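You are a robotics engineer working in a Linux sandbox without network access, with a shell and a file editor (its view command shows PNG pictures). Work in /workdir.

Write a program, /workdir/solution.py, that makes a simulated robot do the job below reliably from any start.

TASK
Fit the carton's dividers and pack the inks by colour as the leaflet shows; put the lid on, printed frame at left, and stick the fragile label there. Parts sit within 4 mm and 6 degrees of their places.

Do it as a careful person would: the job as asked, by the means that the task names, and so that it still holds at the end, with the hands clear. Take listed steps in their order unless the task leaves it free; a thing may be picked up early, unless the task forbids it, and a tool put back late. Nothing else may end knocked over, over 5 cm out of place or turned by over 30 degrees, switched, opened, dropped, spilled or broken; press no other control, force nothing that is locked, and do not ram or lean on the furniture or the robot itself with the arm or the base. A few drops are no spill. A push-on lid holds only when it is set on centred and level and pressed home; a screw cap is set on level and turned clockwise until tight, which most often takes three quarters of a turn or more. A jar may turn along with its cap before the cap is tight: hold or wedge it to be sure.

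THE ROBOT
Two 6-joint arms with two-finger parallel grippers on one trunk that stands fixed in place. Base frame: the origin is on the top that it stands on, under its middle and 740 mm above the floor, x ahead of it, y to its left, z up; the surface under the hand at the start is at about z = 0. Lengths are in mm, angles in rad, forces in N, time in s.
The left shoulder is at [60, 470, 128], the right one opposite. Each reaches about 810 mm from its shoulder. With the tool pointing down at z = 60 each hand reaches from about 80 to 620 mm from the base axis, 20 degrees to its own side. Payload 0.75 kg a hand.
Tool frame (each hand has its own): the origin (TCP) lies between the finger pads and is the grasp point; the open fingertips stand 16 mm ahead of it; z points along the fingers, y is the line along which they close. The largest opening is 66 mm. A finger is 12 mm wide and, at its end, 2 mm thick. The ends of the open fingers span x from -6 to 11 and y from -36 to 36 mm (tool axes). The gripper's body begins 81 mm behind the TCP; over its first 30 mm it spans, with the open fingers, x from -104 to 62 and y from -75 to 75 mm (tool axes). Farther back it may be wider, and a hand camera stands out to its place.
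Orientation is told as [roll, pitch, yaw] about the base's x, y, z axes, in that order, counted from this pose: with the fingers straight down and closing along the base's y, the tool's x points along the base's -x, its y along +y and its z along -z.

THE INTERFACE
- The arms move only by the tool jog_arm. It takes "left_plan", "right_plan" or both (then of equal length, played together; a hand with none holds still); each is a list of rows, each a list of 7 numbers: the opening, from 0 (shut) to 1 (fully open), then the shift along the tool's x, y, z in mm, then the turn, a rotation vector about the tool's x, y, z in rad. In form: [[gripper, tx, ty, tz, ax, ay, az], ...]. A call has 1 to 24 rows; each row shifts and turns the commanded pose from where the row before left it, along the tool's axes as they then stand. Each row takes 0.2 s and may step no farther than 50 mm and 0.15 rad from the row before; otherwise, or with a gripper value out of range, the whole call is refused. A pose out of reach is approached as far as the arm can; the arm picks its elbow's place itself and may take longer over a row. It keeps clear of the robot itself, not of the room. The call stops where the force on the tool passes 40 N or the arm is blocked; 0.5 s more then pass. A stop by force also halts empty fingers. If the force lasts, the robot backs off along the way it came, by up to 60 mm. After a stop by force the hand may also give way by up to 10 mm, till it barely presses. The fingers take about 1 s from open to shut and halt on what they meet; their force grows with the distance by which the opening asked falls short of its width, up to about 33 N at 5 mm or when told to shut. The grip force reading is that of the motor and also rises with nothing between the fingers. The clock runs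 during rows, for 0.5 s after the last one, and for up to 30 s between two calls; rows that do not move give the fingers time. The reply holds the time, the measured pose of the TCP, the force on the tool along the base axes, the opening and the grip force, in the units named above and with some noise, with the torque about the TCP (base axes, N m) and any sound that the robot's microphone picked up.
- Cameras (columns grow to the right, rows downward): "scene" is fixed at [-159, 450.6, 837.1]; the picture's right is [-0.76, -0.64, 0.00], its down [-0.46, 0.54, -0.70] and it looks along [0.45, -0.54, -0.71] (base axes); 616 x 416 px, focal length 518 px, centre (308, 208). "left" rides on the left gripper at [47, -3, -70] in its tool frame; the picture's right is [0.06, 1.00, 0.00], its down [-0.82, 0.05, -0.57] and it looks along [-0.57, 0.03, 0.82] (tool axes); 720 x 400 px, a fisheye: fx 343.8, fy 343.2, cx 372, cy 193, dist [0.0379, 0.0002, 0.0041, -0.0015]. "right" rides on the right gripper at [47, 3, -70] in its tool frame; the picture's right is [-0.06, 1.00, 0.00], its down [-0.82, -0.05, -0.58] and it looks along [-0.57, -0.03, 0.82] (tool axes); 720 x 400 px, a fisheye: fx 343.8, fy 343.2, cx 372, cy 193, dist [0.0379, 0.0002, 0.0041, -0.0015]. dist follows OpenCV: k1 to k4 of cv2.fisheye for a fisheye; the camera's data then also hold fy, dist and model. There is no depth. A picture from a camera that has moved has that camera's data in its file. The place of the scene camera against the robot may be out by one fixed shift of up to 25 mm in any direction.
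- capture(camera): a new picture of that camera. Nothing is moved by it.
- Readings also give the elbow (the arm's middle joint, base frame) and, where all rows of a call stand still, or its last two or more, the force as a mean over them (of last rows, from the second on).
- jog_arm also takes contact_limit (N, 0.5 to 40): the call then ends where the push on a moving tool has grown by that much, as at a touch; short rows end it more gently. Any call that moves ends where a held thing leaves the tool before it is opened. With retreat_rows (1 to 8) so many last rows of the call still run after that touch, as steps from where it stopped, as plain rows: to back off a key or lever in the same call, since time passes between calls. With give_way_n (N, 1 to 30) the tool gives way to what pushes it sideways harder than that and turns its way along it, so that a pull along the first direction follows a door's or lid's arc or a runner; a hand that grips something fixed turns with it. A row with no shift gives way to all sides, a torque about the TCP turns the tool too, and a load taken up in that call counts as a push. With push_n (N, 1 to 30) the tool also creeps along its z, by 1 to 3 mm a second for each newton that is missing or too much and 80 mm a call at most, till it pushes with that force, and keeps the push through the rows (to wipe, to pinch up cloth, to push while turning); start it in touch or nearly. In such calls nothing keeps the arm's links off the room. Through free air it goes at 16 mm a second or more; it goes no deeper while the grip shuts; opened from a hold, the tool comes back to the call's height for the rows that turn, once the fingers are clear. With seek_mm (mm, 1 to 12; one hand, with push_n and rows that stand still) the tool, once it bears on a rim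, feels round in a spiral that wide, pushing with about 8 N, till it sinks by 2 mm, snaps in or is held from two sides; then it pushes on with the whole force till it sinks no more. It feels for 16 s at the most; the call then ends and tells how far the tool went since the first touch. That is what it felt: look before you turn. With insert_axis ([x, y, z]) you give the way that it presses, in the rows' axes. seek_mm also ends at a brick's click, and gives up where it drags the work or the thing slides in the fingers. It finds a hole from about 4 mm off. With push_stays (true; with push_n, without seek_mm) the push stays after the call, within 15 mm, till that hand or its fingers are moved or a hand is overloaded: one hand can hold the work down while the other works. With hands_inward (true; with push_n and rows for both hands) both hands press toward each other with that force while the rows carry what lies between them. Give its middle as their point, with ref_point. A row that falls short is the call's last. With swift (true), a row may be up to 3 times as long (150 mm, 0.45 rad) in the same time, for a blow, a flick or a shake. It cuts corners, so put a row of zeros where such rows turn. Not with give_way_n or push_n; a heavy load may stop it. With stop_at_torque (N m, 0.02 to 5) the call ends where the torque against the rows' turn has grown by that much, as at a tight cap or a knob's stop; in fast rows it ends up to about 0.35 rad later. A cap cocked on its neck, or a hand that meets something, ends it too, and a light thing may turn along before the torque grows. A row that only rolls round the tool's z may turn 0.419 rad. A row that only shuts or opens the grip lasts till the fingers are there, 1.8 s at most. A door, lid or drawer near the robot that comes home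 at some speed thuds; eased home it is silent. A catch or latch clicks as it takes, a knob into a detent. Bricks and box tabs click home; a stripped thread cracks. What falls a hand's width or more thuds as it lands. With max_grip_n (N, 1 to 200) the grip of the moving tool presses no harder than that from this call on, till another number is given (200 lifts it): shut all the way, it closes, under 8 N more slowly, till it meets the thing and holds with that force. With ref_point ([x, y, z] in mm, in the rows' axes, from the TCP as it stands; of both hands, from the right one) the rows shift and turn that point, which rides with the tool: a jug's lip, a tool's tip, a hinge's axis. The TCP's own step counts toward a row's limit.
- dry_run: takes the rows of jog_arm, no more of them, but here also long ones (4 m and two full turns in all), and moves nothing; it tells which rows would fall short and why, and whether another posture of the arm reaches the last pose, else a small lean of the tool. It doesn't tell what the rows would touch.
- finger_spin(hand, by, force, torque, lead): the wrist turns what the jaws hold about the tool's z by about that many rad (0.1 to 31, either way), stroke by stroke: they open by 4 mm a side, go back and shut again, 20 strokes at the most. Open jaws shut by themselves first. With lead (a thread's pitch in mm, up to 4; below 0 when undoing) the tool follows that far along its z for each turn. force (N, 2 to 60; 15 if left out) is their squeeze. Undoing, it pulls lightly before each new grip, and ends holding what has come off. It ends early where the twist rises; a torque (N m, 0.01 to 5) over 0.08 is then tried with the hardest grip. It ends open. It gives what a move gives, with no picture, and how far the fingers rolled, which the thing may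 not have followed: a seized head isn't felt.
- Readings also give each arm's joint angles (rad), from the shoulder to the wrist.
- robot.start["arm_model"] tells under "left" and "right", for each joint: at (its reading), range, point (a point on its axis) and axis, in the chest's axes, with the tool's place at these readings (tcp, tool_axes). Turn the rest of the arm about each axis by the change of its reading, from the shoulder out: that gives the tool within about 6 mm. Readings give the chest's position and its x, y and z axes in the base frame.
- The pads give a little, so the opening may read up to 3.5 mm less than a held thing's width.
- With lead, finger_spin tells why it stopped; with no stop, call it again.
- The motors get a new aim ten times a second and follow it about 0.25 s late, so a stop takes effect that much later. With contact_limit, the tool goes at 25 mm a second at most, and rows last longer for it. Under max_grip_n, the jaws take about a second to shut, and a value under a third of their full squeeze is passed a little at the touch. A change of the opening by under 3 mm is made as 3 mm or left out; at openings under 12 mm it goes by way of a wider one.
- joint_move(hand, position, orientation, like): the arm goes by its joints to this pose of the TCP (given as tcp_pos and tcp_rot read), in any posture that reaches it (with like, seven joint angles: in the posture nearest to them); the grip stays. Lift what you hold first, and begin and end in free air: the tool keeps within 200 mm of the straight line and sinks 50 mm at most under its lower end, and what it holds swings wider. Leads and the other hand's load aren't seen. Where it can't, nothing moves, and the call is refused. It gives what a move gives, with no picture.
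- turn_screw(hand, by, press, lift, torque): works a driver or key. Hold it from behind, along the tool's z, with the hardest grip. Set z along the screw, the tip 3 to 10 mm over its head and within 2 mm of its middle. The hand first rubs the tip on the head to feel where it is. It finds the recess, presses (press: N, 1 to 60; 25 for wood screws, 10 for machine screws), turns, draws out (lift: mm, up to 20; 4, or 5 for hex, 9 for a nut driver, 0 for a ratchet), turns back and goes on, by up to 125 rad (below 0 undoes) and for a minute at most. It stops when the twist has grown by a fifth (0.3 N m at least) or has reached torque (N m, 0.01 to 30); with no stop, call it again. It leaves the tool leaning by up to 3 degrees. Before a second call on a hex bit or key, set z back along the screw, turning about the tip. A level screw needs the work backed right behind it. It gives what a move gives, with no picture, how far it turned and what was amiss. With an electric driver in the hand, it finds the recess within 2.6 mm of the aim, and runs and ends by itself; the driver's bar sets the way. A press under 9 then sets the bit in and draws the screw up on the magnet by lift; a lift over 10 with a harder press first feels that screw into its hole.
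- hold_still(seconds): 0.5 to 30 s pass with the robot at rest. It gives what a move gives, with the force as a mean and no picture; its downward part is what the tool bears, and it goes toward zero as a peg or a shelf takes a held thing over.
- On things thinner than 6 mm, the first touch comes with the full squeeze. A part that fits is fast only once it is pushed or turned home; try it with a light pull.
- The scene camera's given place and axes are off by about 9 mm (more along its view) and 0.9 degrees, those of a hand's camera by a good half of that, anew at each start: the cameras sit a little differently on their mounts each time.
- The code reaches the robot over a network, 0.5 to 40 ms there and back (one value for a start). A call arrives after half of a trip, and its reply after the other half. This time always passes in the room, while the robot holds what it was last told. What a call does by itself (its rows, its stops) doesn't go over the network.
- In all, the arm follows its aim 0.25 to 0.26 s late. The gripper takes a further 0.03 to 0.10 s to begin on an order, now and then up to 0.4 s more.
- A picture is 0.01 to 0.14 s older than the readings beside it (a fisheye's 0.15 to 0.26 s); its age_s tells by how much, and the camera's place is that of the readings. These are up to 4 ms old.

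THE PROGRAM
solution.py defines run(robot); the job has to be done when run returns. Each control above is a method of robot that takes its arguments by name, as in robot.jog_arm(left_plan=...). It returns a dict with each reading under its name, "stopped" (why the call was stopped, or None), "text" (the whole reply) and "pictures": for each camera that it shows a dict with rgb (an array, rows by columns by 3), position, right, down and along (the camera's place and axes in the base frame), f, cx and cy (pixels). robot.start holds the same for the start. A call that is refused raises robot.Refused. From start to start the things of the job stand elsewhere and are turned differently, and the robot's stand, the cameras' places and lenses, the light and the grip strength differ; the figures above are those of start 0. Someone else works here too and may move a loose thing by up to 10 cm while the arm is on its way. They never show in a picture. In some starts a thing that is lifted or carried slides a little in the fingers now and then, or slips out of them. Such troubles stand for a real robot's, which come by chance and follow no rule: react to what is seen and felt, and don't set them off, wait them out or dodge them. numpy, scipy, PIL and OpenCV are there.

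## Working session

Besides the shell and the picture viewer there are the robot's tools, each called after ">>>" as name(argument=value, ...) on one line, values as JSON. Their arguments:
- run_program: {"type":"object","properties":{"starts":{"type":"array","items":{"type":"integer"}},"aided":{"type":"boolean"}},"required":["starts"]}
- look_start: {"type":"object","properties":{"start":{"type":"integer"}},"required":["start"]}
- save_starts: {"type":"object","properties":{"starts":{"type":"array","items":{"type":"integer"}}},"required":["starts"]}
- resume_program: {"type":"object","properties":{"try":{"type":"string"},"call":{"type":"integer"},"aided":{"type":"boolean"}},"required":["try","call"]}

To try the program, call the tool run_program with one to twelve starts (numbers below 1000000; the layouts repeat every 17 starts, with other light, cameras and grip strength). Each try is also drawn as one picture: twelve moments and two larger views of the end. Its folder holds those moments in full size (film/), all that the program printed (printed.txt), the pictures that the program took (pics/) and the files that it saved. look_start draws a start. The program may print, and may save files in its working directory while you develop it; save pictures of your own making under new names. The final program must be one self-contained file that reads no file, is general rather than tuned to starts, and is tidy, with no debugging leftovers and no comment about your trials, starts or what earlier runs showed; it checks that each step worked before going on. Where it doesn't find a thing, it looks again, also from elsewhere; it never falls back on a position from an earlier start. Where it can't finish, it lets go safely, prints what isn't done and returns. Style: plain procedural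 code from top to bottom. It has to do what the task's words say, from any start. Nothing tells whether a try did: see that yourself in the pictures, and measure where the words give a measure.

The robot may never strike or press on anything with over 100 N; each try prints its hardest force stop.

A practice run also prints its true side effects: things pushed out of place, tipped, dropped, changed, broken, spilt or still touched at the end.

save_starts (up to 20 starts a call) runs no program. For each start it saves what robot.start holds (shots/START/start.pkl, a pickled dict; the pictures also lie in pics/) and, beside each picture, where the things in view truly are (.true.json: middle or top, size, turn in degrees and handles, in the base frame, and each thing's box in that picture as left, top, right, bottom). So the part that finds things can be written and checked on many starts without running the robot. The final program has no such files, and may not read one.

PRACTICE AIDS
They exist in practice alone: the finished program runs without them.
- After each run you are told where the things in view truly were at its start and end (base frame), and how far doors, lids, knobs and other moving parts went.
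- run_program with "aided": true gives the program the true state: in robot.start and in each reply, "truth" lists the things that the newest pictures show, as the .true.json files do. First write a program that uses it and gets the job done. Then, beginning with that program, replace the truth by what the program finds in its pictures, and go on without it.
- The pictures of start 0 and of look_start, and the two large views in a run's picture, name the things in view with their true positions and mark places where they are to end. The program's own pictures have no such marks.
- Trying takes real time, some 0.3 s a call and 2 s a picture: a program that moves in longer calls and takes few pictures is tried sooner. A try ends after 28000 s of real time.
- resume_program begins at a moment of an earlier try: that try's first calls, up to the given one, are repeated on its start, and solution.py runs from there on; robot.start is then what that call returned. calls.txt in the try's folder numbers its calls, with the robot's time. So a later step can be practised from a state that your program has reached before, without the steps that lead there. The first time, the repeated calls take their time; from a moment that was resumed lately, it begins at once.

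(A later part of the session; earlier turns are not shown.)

View /workdir/view/a.png

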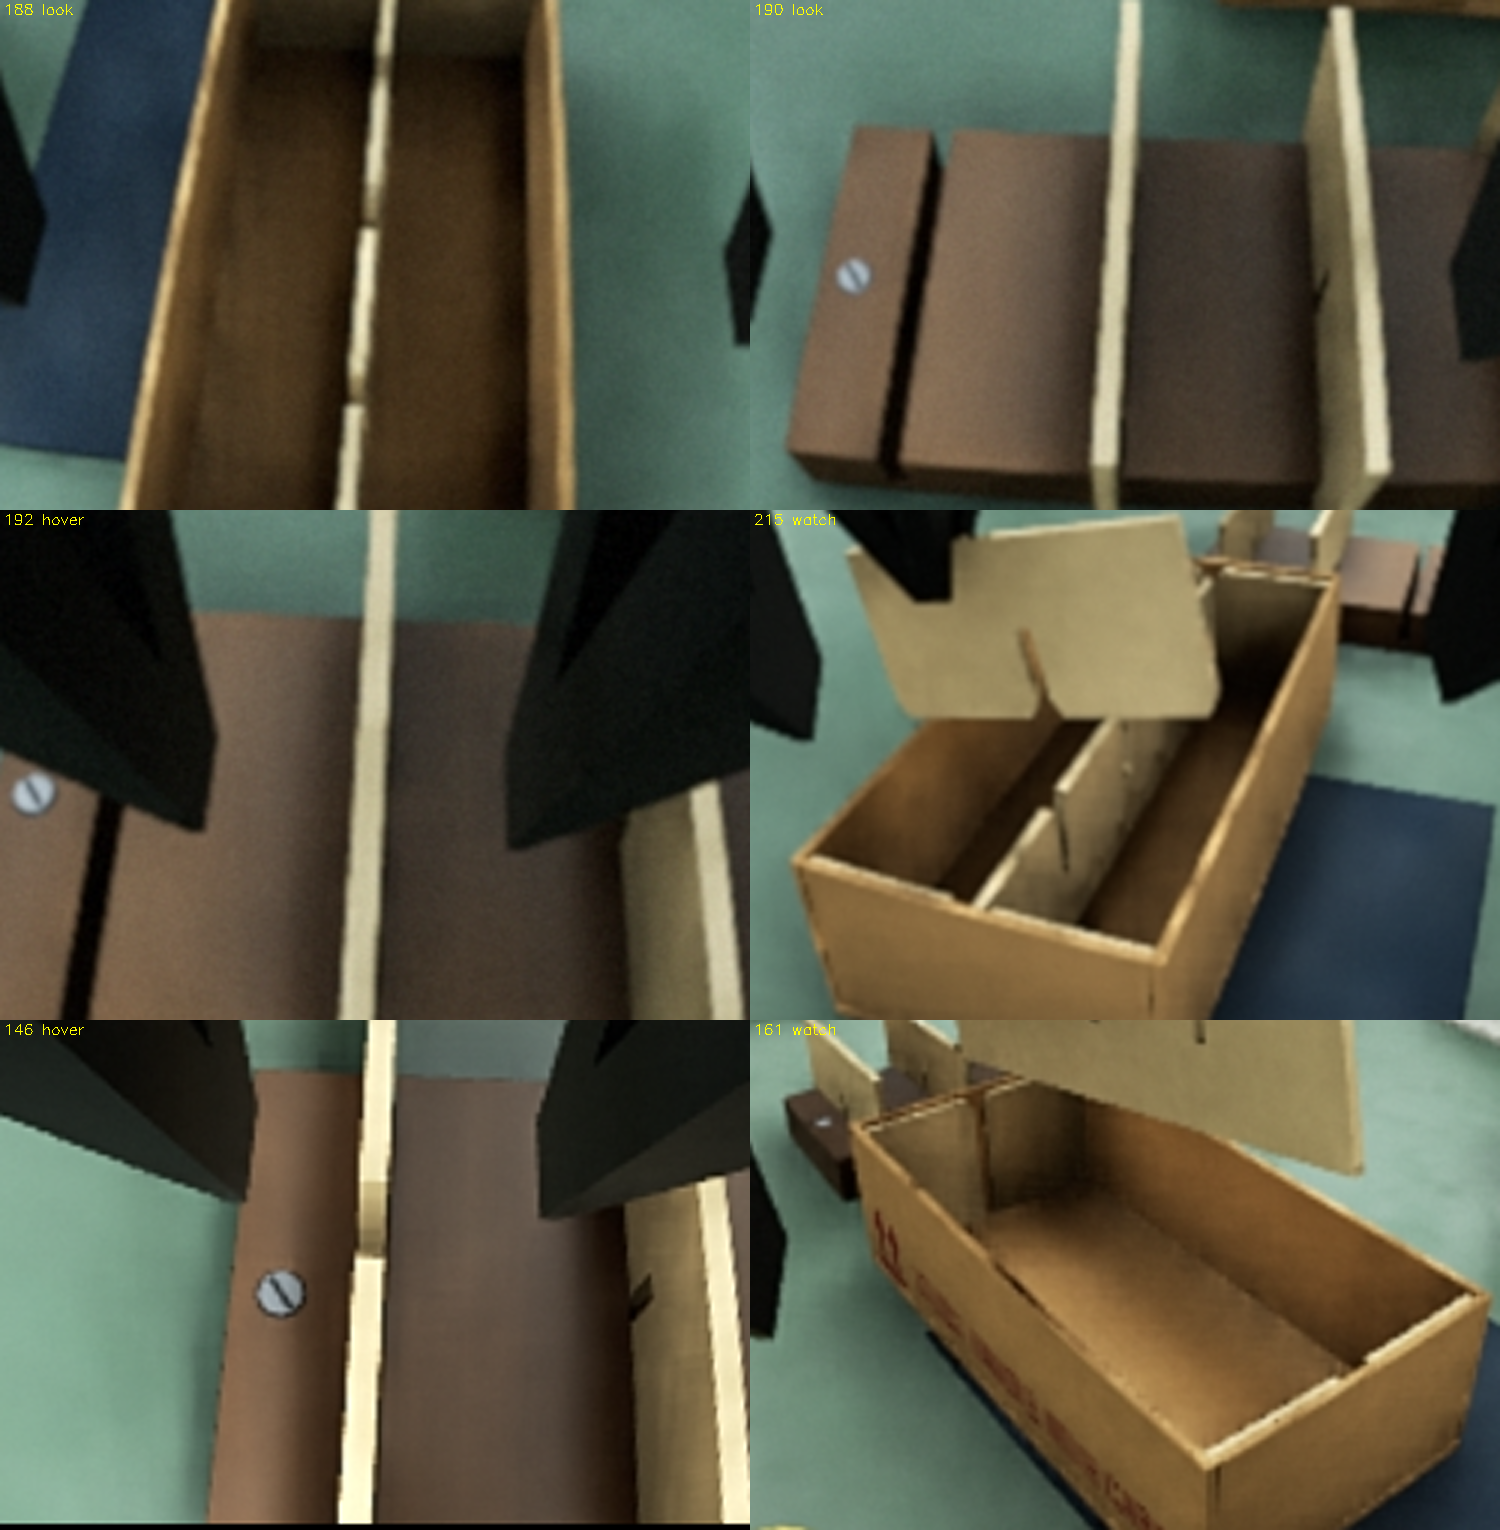

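```bash
cd /workdir && wc -l src/*.py && cat src/00_head.py src/10_arm.py
```

```text
  100 src/00_head.py
  224 src/10_arm.py
  251 src/20_see.py
  185 src/30_cal.py
  162 src/40_plan.py
  186 src/50_do.py
   62 src/60_label.py
   51 src/90_run.py
   50 src/95_dev.py
 1271 total
"""Packs eight ink bottles into a carton with dividers, puts the lid on and sticks the fragile label on it.

The hands first photograph the table from several sides. The edges of the things in these pictures give
both the things' places and the errors of the arms' readings. Every step then looks again from close by.
Poses are 4 x 4 matrices in mm; a thing's own frame lies at the middle of its foot, x along its length.
"""
import cv2
import numpy as np
from numpy.linalg import inv, norm
from scipy.linalg import block_diag
from scipy.optimize import least_squares
from scipy.spatial.transform import Rotation

# The robot.
SIDE = {"left": -1, "right": 1}
OTHER = {"left": "right", "right": "left"}
SHOULDER = {hand: np.array([60.0, -470.0 * side, 128.0]) for hand, side in SIDE.items()}
ELBOW_OFFSET, LINK, HAND, REACH = 59.55, 300.0, 199.8, 592.0
JOINT_LOW = np.array([-2.9, -1.7, 0.5, -2.9, -1.7, -2.95])
JOINT_HIGH = np.array([2.9, 1.17, 2.95, 2.9, 2.1, 2.95])
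ERROR_SPREAD = np.repeat([7, 0.015, 0.015, 0.05, 5, 0.004], 3)
CAMERA_PLACE = {hand: (47.25, 2.75 * side, -69.8) for hand, side in SIDE.items()}
CAMERA_TURN = {hand: Rotation.from_matrix(np.transpose([[-0.06 * side, 0.998, 0], [-0.817, -0.049 * side, -0.575],
                                                        [-0.574, -0.035 * side, 0.818]])).as_rotvec()
               for hand, side in SIDE.items()}
FULL_OPENING = 66.0
PAD = np.array([2.5, 0.0, 8.0])
# One finger in the tool frame, y counted from its pad: its silhouette, the rim of what it hides, and balls that hold it.
FINGER = np.array([[16.5, 20.7, -27.5], [8.46, 0.15, 15.5], [-1.63, 0, 14.9], [-19.7, 5.05, -35]])
FINGER_RIM = np.array([[24, 130, -37], [21, 24, -37], [9, -0.3, 16], [-2, -0.5, 15], [-23, 5.5, -45], [-30, 7.5, -65]])
FINGER_BALLS = np.array([[3, 1, 11, 4], [3, 4, 0, 7], [0, 9, -18, 13], [14, 16, -42, 16], [-14, 16, -42, 16],
                         [0, 18, -65, 26]])
BODY_BALLS = np.array([[0, 55, -96, 24], [0, -55, -96, 24], [0, 0, -100, 36], [55, 0, -84, 30], [-82, 0, -105, 28],
                       [0, 0, -150, 45], [0, 0, -200, 45]])

# The things. Plan: rectangles (x, y, length, width) that show their colour at the heights in levels. Bodies: blocks
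# (x, y, length, width, rounding, height) to keep clear of. Width: where the fingers take it. Rise: the first, straight
# lift. Carry: the hand's height on the way. Way in: shifts along it, heights and tilts that lead into its seat.
CARTON, LID, LABEL = (189, 93, 55), (198, 102, 50), (46, 74, 0.3)
PITCH, FLOOR, LID_SEAT = 45.0, 3.0, 34.0
FAR_EDGE = 560.0
KINDS = {
    "carton": dict(plan=[(0, 0, 189, 93)], levels=(2, 53), cell=4, period=180, foot=3, view=250, width=3, squeeze=12,
                   rise=10, carry=142, way_in=[(0, 12, 0)],
                   bodies=[(0, 0, 189, 93, 0, 3), (-93, 0, 3, 93, 0, 55), (93, 0, 3, 93, 0, 55),
                           (0, -45, 189, 3, 0, 55), (0, 45, 189, 3, 0, 55)]),
    "long divider": dict(plan=[(0, 0, 181, 3)], levels=(19, 39), cell=3, period=180, foot=6, view=200, width=3,
                         squeeze=25, rise=20, carry=145, bodies=[(0, 0, 181, 3, 0, 46)],
                         way_in=[(0, 84, 0.2), (0, 78, 0.2), (0, 46, 0.2), (-2.5, 47, 0.07), (-2.5, 40, 0)]),
    "short divider": dict(plan=[(0, 0, 85, 3)], levels=(19, 39), cell=3, period=180, foot=6, view=170, width=3,
                          squeeze=25, rise=20, carry=145, bodies=[(0, 0, 85, 3, 0, 46)],
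                          way_in=[(2.5, 78, 0.2), (2.5, 67, 0.2), (2.5, 53, 0.2), (-2.5, 50, 0.15), (-2.5, 44, 0)]),
    "bottle": dict(plan=[(0, 0, 16, 16)], levels=(63, 75), cell=2.5, period=1, foot=0, view=160, width=23.5, squeeze=25,
                   rise=10, carry=172, way_in=[(0, 68, 0), (0, 57, 0)], bodies=[(0, 0, 0, 0, 19, 54), (0, 0, 0, 0, 12, 78)]),
    "lid": dict(plan=[(0, 0, 198, 102)], levels=(3, 48), cell=4, period=180, foot=0, view=250, width=10, squeeze=33,
                rise=10, carry=174, way_in=[(0, 62, 0), (0, 27, 0)], bodies=[(0, 0, 198, 102, 0, 50), (0, 0, 64, 10, 0, 75)]),
    "label": dict(plan=[(0, 0, 46, 74)], levels=(0,), cell=2, period=180, foot=75.3, view=160, width=0.3, squeeze=25,
                  rise=45, carry=190, way_in=[(0, 35, 0)], bodies=[(0, 0, 46, 74, 0, 1)]),
    "rack": dict(plan=[(0, 0, 181, 3), (0, -38, 85, 3), (0, -76, 85, 3), (0, -114, 85, 3)], levels=(9, 39), cell=4,
                 period=360, foot=6, bodies=[(0, -57, 60, 145, 0, 15)]),
    "mat": dict(plan=[(0, 0, 245, 150)], levels=(3,), cell=4, period=180, foot=0, covered=0,
                bodies=[(0, 0, 245, 150, 0, 3)]),
    "feeder": dict(bodies=[(0, 0, 120, 118, 0, 75)]),
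    "trunk": dict(bodies=[(0, 0, 0, 0, 58, 70), (0, 0, 0, 0, 40, 900), (60, 470, 0, 0, 70, 170),
                          (60, -470, 0, 0, 70, 170)]),
}
# Where a thing is aimed when it has come down on a rim: a little off its seat, to one side after another.
SIDESTEPS = [(0, 0), (0, 0), (1.2, 1.2), (-1.2, -1.2), (1.2, -1.2), (-1.2, 1.2), (0, 0)]

# The leaflet, seen from the carton's printed side: the inks from left to right, and the middle of the lid's frame.
BACK_ROW, FRONT_ROW = ("green", "blue", "red", "yellow"), ("red", "yellow", "green", "blue")
FRAME_X = -66.2

# Colours: hue, its range, saturations, values; and the mixes of red, green and blue that bring out an edge.
TABLE_COLOUR = np.array([123.0, 154.0, 134.0])
COLOURS = {"card": (35, 22, (0.2, 0.78), (30, 400)), "white": (0, 180, (0, 0.12), (120, 500)),
           "navy": (212, 25, (0.15, 0.7), (20, 130)), "red": (0, 16, (0.25, 1), (70, 500)),
           "green": (138, 20, (0.36, 1), (60, 500)), "blue": (212, 18, (0.3, 1), (85, 500)),
           "yellow": (64, 21, (0.3, 1), (85, 500))}
CARD, BRIGHT, WHITE = np.array([1, 0, -1.0]), np.array([0.7, 0.4, 0.1]), np.array([1, -0.9, 0.5])
INK = {"red": np.array([1, -0.5, -0.5]), "green": np.array([-0.8, 1.1, -0.3]),
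       "blue": np.array([-0.8, -0.1, 1]), "yellow": np.array([0.6, 0.6, -1])}

# Places, headings and leans of the hands for the first pictures.
SURVEY = {"left": [(190, 400, 260, 0, 0), (350, 280, 230, 0, 0), (170, 190, 260, -0.3, 0.15), (220, 50, 210, 0, 0),
                   (330, 60, 220, 1.4, 0), (300, 220, 230, -1.57, 0.1), (400, 130, 200, -2.5, 0), (300, 270, 180, -1.45, 0.7)],
          "right": [(190, -400, 260, 0, 0), (390, -470, 230, 0, 0), (330, -330, 260, -1.4, 0), (350, -230, 230, 0, 0),
                    (170, -190, 260, 0.3, 0.15), (220, -50, 210, 0, 0), (330, -60, 220, -1.4, 0), (300, -220, 230, 1.57, 0.1),
                    (400, -130, 200, 2.5, 0), (400, -330, 230, 2.7, 0), (300, -470, 250, 2.6, 0), (300, -270, 180, 1.45, 0.7)]}
UP = np.array([0.0, 0.0, 1.0])

world, arms, things = {}, {}, []


class Stuck(Exception):
    """The job cannot go on."""


class Slipped(Exception):
    """A hand has lost what it held."""
# ---------------------------------------------------------------- poses and kinematics

def pose(place=(0, 0, 0), turn=(0, 0, 0)):
    """4 x 4 matrix from a position and a rotation vector."""
    m = np.eye(4)
    m[:3, :3] = cv2.Rodrigues(np.array(turn, float))[0]
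    m[:3, 3] = place
    return m


def twist(m):
    """Position and rotation vector of a 4 x 4 matrix."""
    return np.r_[m[:3, 3], Rotation.from_matrix(m[:3, :3]).as_rotvec()]


def upright(x, y, z, yaw=0.0):
    return pose((x, y, z), (0, 0, yaw))


def raised(m, height):
    return pose((0, 0, height)) @ m


def heading(m):
    return np.arctan2(m[1, 0], m[0, 0])


def distance(a, b):
    """How far two poses lie apart, a turn counting by what it moves 60 mm from its axis."""
    return norm(twist(inv(a) @ b) * (1, 1, 1, 60, 60, 60))


def wrapped(angle, period=2 * np.pi):
    return (angle + period / 2) % period - period / 2


def carried(m, points):
    return np.asarray(points) @ m[:3, :3].T + m[:3, 3]


def pointing(place, yaw, lean=0.0):
    """Tool pose with the fingers down, the camera facing yaw and the fingers leant that way."""
    return upright(*place, yaw) @ pose(turn=(0, np.pi - lean, 0))


def forward(hand, q):
    upper = pose(SHOULDER[hand], (0, 0, q[0])) @ pose(turn=(0, q[1], 0))
    fore = upper @ pose((ELBOW_OFFSET, 0, LINK), (0, q[2], 0)) @ pose((0, 0, LINK), (0, 0, q[3]))
    return fore @ pose(turn=(0, q[4], 0)) @ pose((0, 0, HAND), (0, 0, q[5]))


def inverse(hand, tool, near):
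    """Joint angles for a tool pose, with the wrist in the posture nearest to the given angles."""
    x, y, z = tool[:3, 3] - HAND * tool[:3, 2] - SHOULDER[hand]
    upper, kink = np.hypot(ELBOW_OFFSET, LINK), np.arctan2(ELBOW_OFFSET, LINK)
    bend = np.arccos(np.clip((x * x + y * y + z * z - upper ** 2 - LINK ** 2) / (2 * upper * LINK), -1, 1))
    lift = np.arctan2(np.hypot(x, y), z) - np.arctan2(LINK * np.sin(bend), upper + LINK * np.cos(bend))
    arm = [np.arctan2(y, x), lift - kink, bend + kink]
    m = (pose(turn=(0, 0, arm[0])) @ pose(turn=(0, lift + bend, 0))).T @ tool
    sign = 1 if m[0, 2] * np.cos(near[3]) + m[1, 2] * np.sin(near[3]) > 0 else -1
    return np.r_[arm, np.arctan2(sign * m[1, 2], sign * m[0, 2]), sign * np.arccos(np.clip(m[2, 2], -1, 1)),
                 np.arctan2(sign * m[2, 1], -sign * m[2, 0])]


def within_limits(q):
    return bool(np.all((q > JOINT_LOW) & (q < JOINT_HIGH)))


def joints(hand):
    """The arm's joint angles as the motors read them."""
    reply, side = world["reply"], SIDE[hand]
    tool = pose(reply[hand + "_tcp_pos"], Rotation.from_euler("xyz", reply[hand + "_tcp_rot"]).as_rotvec())
    near = np.array(reply[hand + "_joint angles"])[[0, 1, 3, 4, 5, 6]] * [side, 1, 1, side, 1, side]
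    return inverse(hand, tool @ pointing((0, 0, 0), 0), near)


def base_error(hand, errors):
    return pose(SHOULDER[hand] + errors[12:15], errors[15:18]) @ pose(-SHOULDER[hand])


def true_tool(hand, q, errors):
    """Where the tool truly is at these readings. Errors: camera mount, joint zeros, arm base; six each."""
    return base_error(hand, errors) @ forward(hand, q + errors[6:12])


def mount(hand, errors):
    """The camera's pose in the tool frame."""
    return pose(errors[:3]) @ pose(CAMERA_PLACE[hand], errors[3:6]) @ pose(turn=CAMERA_TURN[hand])


def tool_now(hand):
    return true_tool(hand, joints(hand), arms[hand]["errors"])


def readings_for(hand, tool, near=np.zeros(6)):
    """The joint readings at which the tool truly has this pose."""
    errors = arms[hand]["errors"]
    return inverse(hand, inv(base_error(hand, errors)) @ tool, near) - errors[6:12]


# ---------------------------------------------------------------- moving

def lead(hand, q, way):
    """How far the joints' aim has to lie beyond q, against sag and against friction in the way they go."""
    tool = forward(hand, q)
    reach = np.hypot(*(tool[:2, 3] - 130 * tool[:2, 2] - SHOULDER[hand][:2]))
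    sag = np.array([0, 0.038 * reach, 10, 0, 0, 0])
    friction = np.array([4.5, 0.025 * reach, 8, 3, 3, 4])
    return (friction * way - sag) / 1000


def drive(hand, path, learn=1.0):
    """Takes the arm through these joint readings, and tells whether it got to the end without a stop. A joint
    does not turn back for a trifle. The share learn of the miss at the end is allowed for from then on."""
    arm, rows = arms[hand], []
    for q in path:
        going = np.abs(q - arm["at"]) > np.where((q - arm["at"]) * arm["way"] < 0, 0.003, 0.0004)
        arm["way"], arm["at"] = np.where(going, np.sign(q - arm["at"]), arm["way"]), np.where(going, q, arm["at"])
        aim = forward(hand, arm["at"] + lead(hand, arm["at"], arm["way"]))
        rows.append(twist(inv(arm["aim"]) @ aim))
        arm["aim"] = aim
    rows = [[arm["opening"] / FULL_OPENING, *part.tolist()] for row in rows for part in short_steps(row)]
    for first in range(0, len(rows), 24):
        world["reply"] = world["robot"].jog_arm(**{hand + "_plan": rows[first:first + 24]})
        if world["reply"]["stopped"]:
            log("STOP", hand, world["reply"]["stopped"][:150])
            arm["way"], learn = np.zeros(6), 1.0
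            break
    arm["at"] = arm["at"] + learn * (joints(hand) - arm["at"])
    arm["aim"] = forward(hand, arm["at"] + lead(hand, arm["at"], arm["way"]))
    if arm["holds"] and world["reply"][hand + "_opening"] < 0.4 * arm["holds"]["width"] - 0.3:
        raise Slipped(hand)
    return not world["reply"]["stopped"]


def short_steps(row):
    """A shift and turn, cut into steps that the robot takes."""
    count = int(max(norm(row[:3]) / 48, norm(row[3:]) / 0.145)) + 1
    marks = [pose(*np.split(row * k / count, 2)) for k in range(count + 1)]
    return [twist(inv(a) @ b) for a, b in zip(marks, marks[1:])]


def ease(hand):
    """Takes the push off a tool that bears on something."""
    arms[hand].update(at=joints(hand), way=np.zeros(6))
    drive(hand, [joints(hand)], 0)


def rows_needed(start, end, step):
    change = twist(inv(start) @ end)
    return max(norm(change[:3]) / step, norm(change[3:]) / 0.11)


def straight(start, end, step):
    count, change = int(rows_needed(start, end, step)) + 1, twist(inv(start) @ end)
    return [start @ pose(*np.split(change * k / count, 2)) for k in range(1, count + 1)]


def follow(hand, tools, learn=1.0):
    """Takes the tool through these poses and lets it come to rest."""
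    path = [joints(hand)]
    for tool in tools:
        path.append(readings_for(hand, tool, path[-1]))
    return drive(hand, path[1:] + path[-1:], learn)


def slide(hand, target, step=20, learn=1.0):
    """Moves the tool along a straight line."""
    return follow(hand, straight(tool_now(hand), target, step), learn)


def settle(hand, target, onward):
    """Brings the tool exactly to a pose from which it is to go on to another. Each joint creeps up on its place
    in the direction that it will go on in, so that its friction stays the same."""
    goal = readings_for(hand, target, joints(hand))
    way = np.where(readings_for(hand, onward, goal) < goal, -1, 1)
    slide(hand, true_tool(hand, goal - 0.014 * way, arms[hand]["errors"]))
    for short in (0.007, 0.003, 0):
        drive(hand, [goal - short * way])


def lifted(hand, tool, height):
    """The pose raised to at least that height, and drawn in toward the shoulder as far as that needs."""
    tool = raised(tool, max(0, height - tool[2, 3]))
    wrist = tool[:3, 3] - HAND * tool[:3, 2] - SHOULDER[hand]
    excess = max(0, 1 - np.sqrt(REACH ** 2 - wrist[2] ** 2) / norm(wrist[:2]))
    return pose((*-excess * wrist[:2], 0)) @ tool


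def hand_balls(tool, opening=FULL_OPENING):
    """Centres and radii of balls that hold the hand."""
    fingers = FINGER_BALLS + (0, opening / 2, 0, 0)
    balls = np.vstack([fingers, fingers * (1, -1, 1, 1), BODY_BALLS])
    return carried(tool, balls[:, :3]), balls[:, 3]


def hand_gap(tool, other_tool, opening=FULL_OPENING):
    (centres, radii), (other_centres, _) = hand_balls(tool, opening), hand_balls(other_tool, opening)
    return np.min(norm(centres[:, None] - other_centres, axis=2) - radii[:, None] - radii)


def travel(hand, target, height=140, make_way=True):
    """Goes up, across at that height with all joints turning evenly, and down. The other hand makes way."""
    start = tool_now(hand)
    ends = [readings_for(hand, lifted(hand, tool, height)) for tool in (start, target)]
    marks = [forward(hand, q) for q in np.linspace(*ends, 11)]
    count = int(10 * max(rows_needed(a, b, 32) for a, b in zip(marks, marks[1:]))) + 2
    across = [lifted(hand, true_tool(hand, q, arms[hand]["errors"]), height) for q in np.linspace(*ends, count)]
    tools, other_tool = straight(start, across[0], 25) + across[1:] + straight(across[-1], target, 25), tool_now(OTHER[hand])
    if make_way and min(hand_gap(tool, other_tool) for tool in tools) < 30:
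        park(OTHER[hand])
    return follow(hand, tools)


def set_fingers(hand, opening, **options):
    """Opens or shuts the fingers, and gives the opening that they come to."""
    arms[hand]["opening"] = opening
    row = [opening / FULL_OPENING, 0, 0, 0, 0, 0, 0]
    world["reply"] = world["robot"].jog_arm(**{hand + "_plan": [row] * 3}, **options)
    return world["reply"][hand + "_opening"]


def park(hand):
    travel(hand, pointing((230, -430 * SIDE[hand], 260), 0), 200, make_way=False)
```

```bash
cd /workdir && cat src/20_see.py
```

```text
# ---------------------------------------------------------------- pictures

def project(lens, points):
    """Pixels of points given in the camera's frame (fisheye)."""
    off_axis = np.hypot(points[..., 0], points[..., 1]) + 1e-9
    angle = np.arctan2(off_axis, points[..., 2])
    scale = angle * np.polyval([*lens["dist"][::-1], 1], angle ** 2) / off_axis
    return points[..., :2] * scale[..., None] * (lens["f"], lens["fy"]) + (lens["cx"], lens["cy"])


def sample(image, pixels):
    grid = pixels.reshape(len(pixels), -1, 2).astype(np.float32)
    return cv2.remap(image, grid, None, cv2.INTER_LINEAR).reshape(pixels.shape[:-1] + image.shape[2:])


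def camera(shot):
    errors = arms[shot["hand"]]["errors"]
    return true_tool(shot["hand"], shot["q"], errors) @ mount(shot["hand"], errors)


def pixels_of(shot, points):
    return project(shot["lens"], carried(inv(camera(shot)), points))


def grid(xs, ys, z):
    return np.stack(np.broadcast_arrays(xs[:, None], ys[None, :], float(z)), -1)


def capture(hand):
    lens = world["robot"].capture(camera=hand)["pictures"][hand]
    return {"hand": hand, "q": joints(hand), "opening": world["reply"][hand + "_opening"], "lens": lens}


def develop(shot):
    """Masks the hand's own fingers out and evens out the colours by those of the table."""
    lens, hand = shot["lens"], shot["hand"]
    rgb = np.asarray(lens["rgb"], np.float32)
    free = np.zeros(rgb.shape[:2], np.uint8)
    free[3:-3, 3:-3] = 1
    rim = np.vstack([np.linspace(a, b, 12) for a, b in zip(FINGER_RIM, FINGER_RIM[1:])])
    for side in (-1, 1):
        finger = (rim + (0, shot["opening"] / 2, 0)) * (1, side, 1)
        line = project(lens, carried(inv(mount(hand, arms[hand]["errors"])), finger))
        cv2.fillPoly(free, [np.vstack([line, (lens["cx"] + side * 900, 900)]).astype(np.int32)], 0)
    shot["free"] = cv2.erode(free, np.ones((5, 5), np.uint8)).astype(np.float32)
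    spots = pixels_of(shot, grid(np.arange(100, 600, 5), np.arange(-560, 400, 5), 0))
    seen = sample(rgb, spots)[sample(shot["free"], spots) > 0.99]
    seen = seen[(seen[:, 1] > 1.04 * seen[:, 0]) & (seen[:, 1] > seen[:, 2]) & (seen[:, 1] > 50)]
    if len(seen) > 200:
        arms[hand]["gain"] = (TABLE_COLOUR / np.median(seen, 0)).astype(np.float32)
    shot["image"] = rgb * arms[hand]["gain"]
    return shot


def likeness(shot, pixels):
    """The picture redrawn, bright where it has the colour of these pixels or a lighter shade of it."""
    colour = np.median(sample(shot["image"], pixels), 0) + 1
    change = shot["image"] - colour
    change -= np.maximum(change @ colour, 0)[..., None] * colour / (colour @ colour)
    return dict(shot, image=-norm(change, axis=2, keepdims=True) * np.ones(3, np.float32))


def has_colour(image, colour):
    hue, saturation, value = np.moveaxis(cv2.cvtColor(image, cv2.COLOR_RGB2HSV), 2, 0)
    mean_hue, hue_range, saturations, values = COLOURS[colour]
    return ((np.abs(wrapped(hue - mean_hue, 360)) <= hue_range) & (saturation >= saturations[0])
            & (saturation <= saturations[1]) & (value >= values[0]) & (value <= values[1]))


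# ---------------------------------------------------------------- finding things roughly, by colour

def gaps(points, others):
    """Distance from each point to the nearest of these things."""
    nearest = np.full(points.shape[:-1], 999.0)
    for other in others:
        local = carried(inv(other["pose"]), points)
        for x, y, length, width, rounding, height in KINDS[other["kind"]]["bodies"]:
            aside = norm(np.maximum(np.abs(local[..., :2] - (x, y)) - (length / 2, width / 2), 0), axis=-1) - rounding
            nearest = np.minimum(nearest, np.hypot(np.maximum(aside, 0), np.maximum(local[..., 2] - height, 0)))
    return nearest


def apart_from(thing):
    """All things but this one and those that go with it."""
    return [other for other in things if other is not thing and other.get("holder") is not thing]


def search(shots, thing, centre=(390, -50), reach=(340, 590)):
    """Best upright pose of a thing by the outline of its colour, and how well that matches (up to 1)."""
    kind = KINDS[thing["kind"]]
    cell, foot = kind["cell"], thing["pose"][2, 3] if "pose" in thing else kind["foot"]
    xs, ys = (np.arange(c - r, c + r, cell) for c, r in zip(centre, reach))
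    votes, views = 0, 0
    for shot in shots:
        mask = has_colour(shot["image"], thing["colour"]).astype(np.float32)
        levels = [pixels_of(shot, grid(xs, ys, foot + z)) for z in kind["levels"]]
        seen = np.min([sample(shot["free"], level) for level in levels], 0)
        votes += seen * (2 * np.min([sample(mask, level) for level in levels], 0) - 1)
        views += seen
    untaken = gaps(grid(xs, ys, foot + kind["levels"][0]), apart_from(thing)) > 5
    votes = np.where(untaken, votes / np.maximum(views, min(len(shots), 3)), kind.get("covered", -1)).astype(np.float32)
    corners = [np.array([[-1, -1], [-1, 1], [1, 1], [1, -1]]) * (length / 2, width / 2) + (x, y)
               for x, y, length, width in kind["plan"]]
    half = int(norm(corners, axis=2).max() / cell) + 7
    best = (None, -1)
    for yaw in np.radians(np.arange(0, kind["period"], 5)):
        turned = np.round(np.dot(corners, upright(0, 0, 0, yaw)[:2, :2].T)[..., ::-1] / cell + half).astype(np.int32)
        inside, hull = np.zeros((2, 2 * half + 1, 2 * half + 1), np.float32)
        cv2.fillPoly(inside, list(turned), 1)
        cv2.fillConvexPoly(hull, cv2.convexHull(np.vstack(turned)), 1)
        ring = cv2.dilate(hull, np.ones((9, 9))) - cv2.dilate(hull, np.ones((3, 3)))
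        match = cv2.filter2D(votes, -1, inside / inside.sum() - ring / ring.sum(), borderType=cv2.BORDER_CONSTANT) / 2
        i, j = np.unravel_index(match.argmax(), match.shape)
        if match[i, j] > best[1]:
            best = (upright(xs[i], ys[j], foot, yaw), match[i, j])
    return best


# ---------------------------------------------------------------- finding things exactly, by their edges

def edge(start, end, outward, contrast, pitch=4.0):
    """Points along an edge, a row each: place, direction, outward side, and the colour mix that falls across it."""
    length = norm(np.subtract(end, start))
    places = np.linspace(start, end, max(2, int(length / pitch)) + 2)[1:-1]
    return np.c_[places, np.tile(np.r_[np.subtract(end, start) / length, outward, contrast], (len(places), 1))]


def box_edges(eye, size, contrast, top_contrast=None, foot=0.0, bottom=True, pitch=4.0):
    """Silhouette of a box seen from eye, with the near edges of its top if these show."""
    low = np.array([[1, 1, 0], [-1, 1, 0], [-1, -1, 0], [1, -1, 0]]) * np.divide(size, 2) + UP * foot
    high, normals = low + UP * size[2], np.array([[0, 1, 0], [-1, 0, 0], [0, -1, 0], [1, 0, 0]])
    facing = np.sum((eye - high) * normals, 1) / norm(eye - high, axis=1)
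    found = []
    for a in range(-1, 3):
        if facing[a] <= 0:
            found.append(edge(high[a], high[a + 1], normals[a], contrast, pitch))
        elif bottom:
            found.append(edge(low[a], low[a + 1], normals[a] - UP, contrast, pitch))
        if facing[a] > 0.15 and top_contrast is not None:
            found.append(edge(high[a], high[a + 1], normals[a], top_contrast, pitch))
        if facing[a] * facing[a - 1] < 0 and size[2] > 10:
            found.append(edge(low[a], high[a], normals[a] + normals[a - 1], contrast, pitch))
    return np.vstack(found)


def round_edges(eye, radius, low, high, contrast):
    """Silhouette of an upright cylinder seen from eye."""
    distance, toward = np.hypot(*eye[:2]), np.arctan2(eye[1], eye[0])
    grazing = np.arccos(min(1, radius / distance))
    angles = toward + np.linspace(grazing, 2 * np.pi - grazing, 18)
    out = np.c_[np.cos(angles), np.sin(angles), 0 * angles]
    found = [edge(o * radius + UP * low, o * radius + UP * high, o, contrast, 2.5) for o in out[[0, -1]]]
    top = np.c_[out * radius + UP * high, np.cross(UP, out), out, np.tile(contrast + 0.3 * BRIGHT, (len(out), 1))]
    return np.vstack(found + [top])


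def divider_edges(eye, length):
    edges = box_edges(eye, (length, 3, 46), BRIGHT, BRIGHT, bottom=False, pitch=3.0)
    in_slot = (length > 100) & (np.abs(wrapped(edges[:, 0], PITCH)) < 6) & (np.abs(edges[:, 0]) < 60)
    ends = edges[:, 5] != 0
    edges[ends, 9:] = CARD
    return edges[~in_slot & ~(ends & (edges[:, 2] < 15))]


def outline(thing, eye):
    """The edges of a thing that show from eye, all in the thing's own frame."""
    kind = thing["kind"]
    if kind == "fingers":
        found = []
        for side in (-1, 1):
            a, b, c, d = (FINGER + (0, thing["opening"] / 2, 0)) * (1, side, 1)
            found += [edge(a, b, (1, 0, 0), -BRIGHT, 2), edge(b, c, (0, -side, 0), -BRIGHT, 1),
                      edge(c, d, (0, -side, 0), -BRIGHT, 2)]
    elif kind == "carton":
        found = [box_edges(eye, CARTON, CARD, BRIGHT)]
        found += [edge((-85, s * 43.5, 55), (85, s * 43.5, 55), (0, -s, 0), BRIGHT) for s in (-1, 1)]
    elif kind == "rack":
        found = [divider_edges(eye - (0, y, 0), length) + np.eye(12)[1] * y for _, y, length, _ in KINDS[kind]["plan"]]
    elif "gripped at" in thing:
        edges = box_edges(eye, (*KINDS[kind]["plan"][0][2:], 46), BRIGHT, pitch=3.0)
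        found = [edges[(np.abs(edges[:, 0] - thing["gripped at"]) > 14) | (edges[:, 2] < 20)]]
    elif "divider" in kind:
        found = [divider_edges(eye, KINDS[kind]["plan"][0][2])]
    elif kind == "bottle":
        found = [round_edges(eye, 11.7, 61, 78, INK[thing["colour"]])]
    elif kind == "lid":
        found = [box_edges(eye, LID, WHITE, BRIGHT), box_edges(eye, (64, 10, 7.5), -BRIGHT, foot=67.5, pitch=2.0)]
    else:
        found = [box_edges(1000 * UP, LABEL, INK["red"], pitch=2.0)]
    return np.vstack(found)


def edge_pixels(shot, thing, seen_as):
    """The thing's edge points that can be seen, with their pixels and outward normals in the picture."""
    edges = outline(thing, inv(seen_as)[:3, 3])
    pixels, along, out = (project(shot["lens"], carried(seen_as, edges[:, :3] + 0.1 * step))
                          for step in (0, edges[:, 3:6], edges[:, 6:9]))
    normals = (along - pixels)[:, ::-1] * (1, -1)
    normals *= (np.sign(np.sum(normals * (out - pixels), 1)) / (norm(normals, axis=1) + 1e-12))[:, None]
    shows = (sample(shot["free"], pixels) > 0.99) & (norm(along - pixels, axis=1) > 0.012)
    return edges[shows], pixels[shows], normals[shows], shows.mean()


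def edge_offsets(shot, edges, pixels, normals, span):
    """How far along its normal the picture's edge lies from each point, and whether there is one."""
    steps = np.arange(-span - 1, span + 1.1, 0.5)
    line = pixels[:, None] + steps[:, None] * normals[:, None]
    across = (normals[:, ::-1] * (1, -1))[:, None]
    profile = np.einsum("nsc,nc->ns", sum(sample(shot["image"], line + k * across) for k in (-1.5, 0, 1.5)) / 3, edges[:, 9:])
    fall = (profile[:, :-2] - profile[:, 2:]) * (sample(shot["free"], line[:, 1:-1]) > 0.99)
    before, here, after, steps = fall[:, :-2], fall[:, 1:-1], fall[:, 2:], steps[2:-2]
    merit = (here >= before) * (here > after) * np.sqrt(np.maximum(here, 0)) * np.exp(-0.5 * (steps / span) ** 2)
    pick = np.arange(len(edges)), merit.argmax(1)
    between = 0.25 * (before - after)[pick] / np.minimum((before - 2 * here + after)[pick], -1e-6)
    return steps[pick[1]] + between, (merit[pick] > 0) & (here[pick] > 4)


def sight(shot, thing, guess, spread, depth=0.0):
    """Fits a thing's edges in a picture, from a guess of its pose in the camera's frame that is good to
    spread (mm and rad in its own axes) and to the share depth of its distance. None if it is not there."""
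    doubt = np.c_[np.diag(spread), depth * np.r_[inv(guess)[:3, 3], 0, 0, 0]]
    seen_as, chance = guess, np.random.default_rng(0)
    for blur, scale in ((4, 1), (3, 0.5), (2, 0.25), (1.2, 0.1)):
        edges, _, normals, _ = edge_pixels(shot, thing, seen_as)
        if len(edges) < 12:
            return None
        edges, normals = edges[::len(edges) // 100 + 1], normals[::len(edges) // 100 + 1]
        trials = np.vstack([np.zeros(6), scale * chance.normal(size=(500, 7)) @ doubt.T])
        points = edges[:, :3] + trials[:, None, :3] + np.cross(trials[:, None, 3:], edges[:, :3])
        pixels, image = project(shot["lens"], carried(seen_as, points)), cv2.GaussianBlur(shot["image"], (0, 0), blur)
        fall = np.einsum("knc,nc->kn", sample(image, pixels - blur * normals) - sample(image, pixels + blur * normals), edges[:, 9:])
        merit = np.sum(np.tanh(fall / 30) * (sample(shot["free"], pixels) > 0.99), 1)
        seen_as = seen_as @ pose(*np.split(trials[merit.argmax()], 2))
    prior = block_diag(inv(doubt @ doubt.T), 1 / 0.4 ** 2)
    for span in (6, 4, 3, 2, 2):
        edges, pixels, normals, share = edge_pixels(shot, thing, seen_as)
        if len(edges) < 12:
            return None
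        offsets, found = edge_offsets(shot, edges, pixels, normals, span)
        slopes = [np.sum((project(shot["lens"], carried(seen_as @ pose(*np.split(step, 2)), edges[:, :3])) - pixels) * normals, 1)
                  for step in 1e-4 * np.eye(6)]
        slopes = np.c_[np.transpose(slopes) / 1e-4, np.ones(len(edges))]
        so_far, step = np.r_[twist(inv(guess) @ seen_as), 0], np.zeros(7)
        for _ in range(4):
            weighted = slopes.T * found / (1 + (3 * (offsets - slopes @ step) / span) ** 2) ** 2
            step = np.linalg.solve(weighted @ slopes + prior, weighted @ offsets - prior @ so_far)
        seen_as = seen_as @ pose(step[:3], step[3:6])
    fit = np.mean(found & (np.abs(offsets - slopes @ step) < 1))
    covariance = inv(weighted @ slopes + np.diag([1e-4] * 3 + [1] * 3 + [prior[6, 6]]))[:6, :6]
    return {"shot": shot, "thing": thing, "seen_as": seen_as, "covariance": covariance, "fit": fit, "share": share}
```

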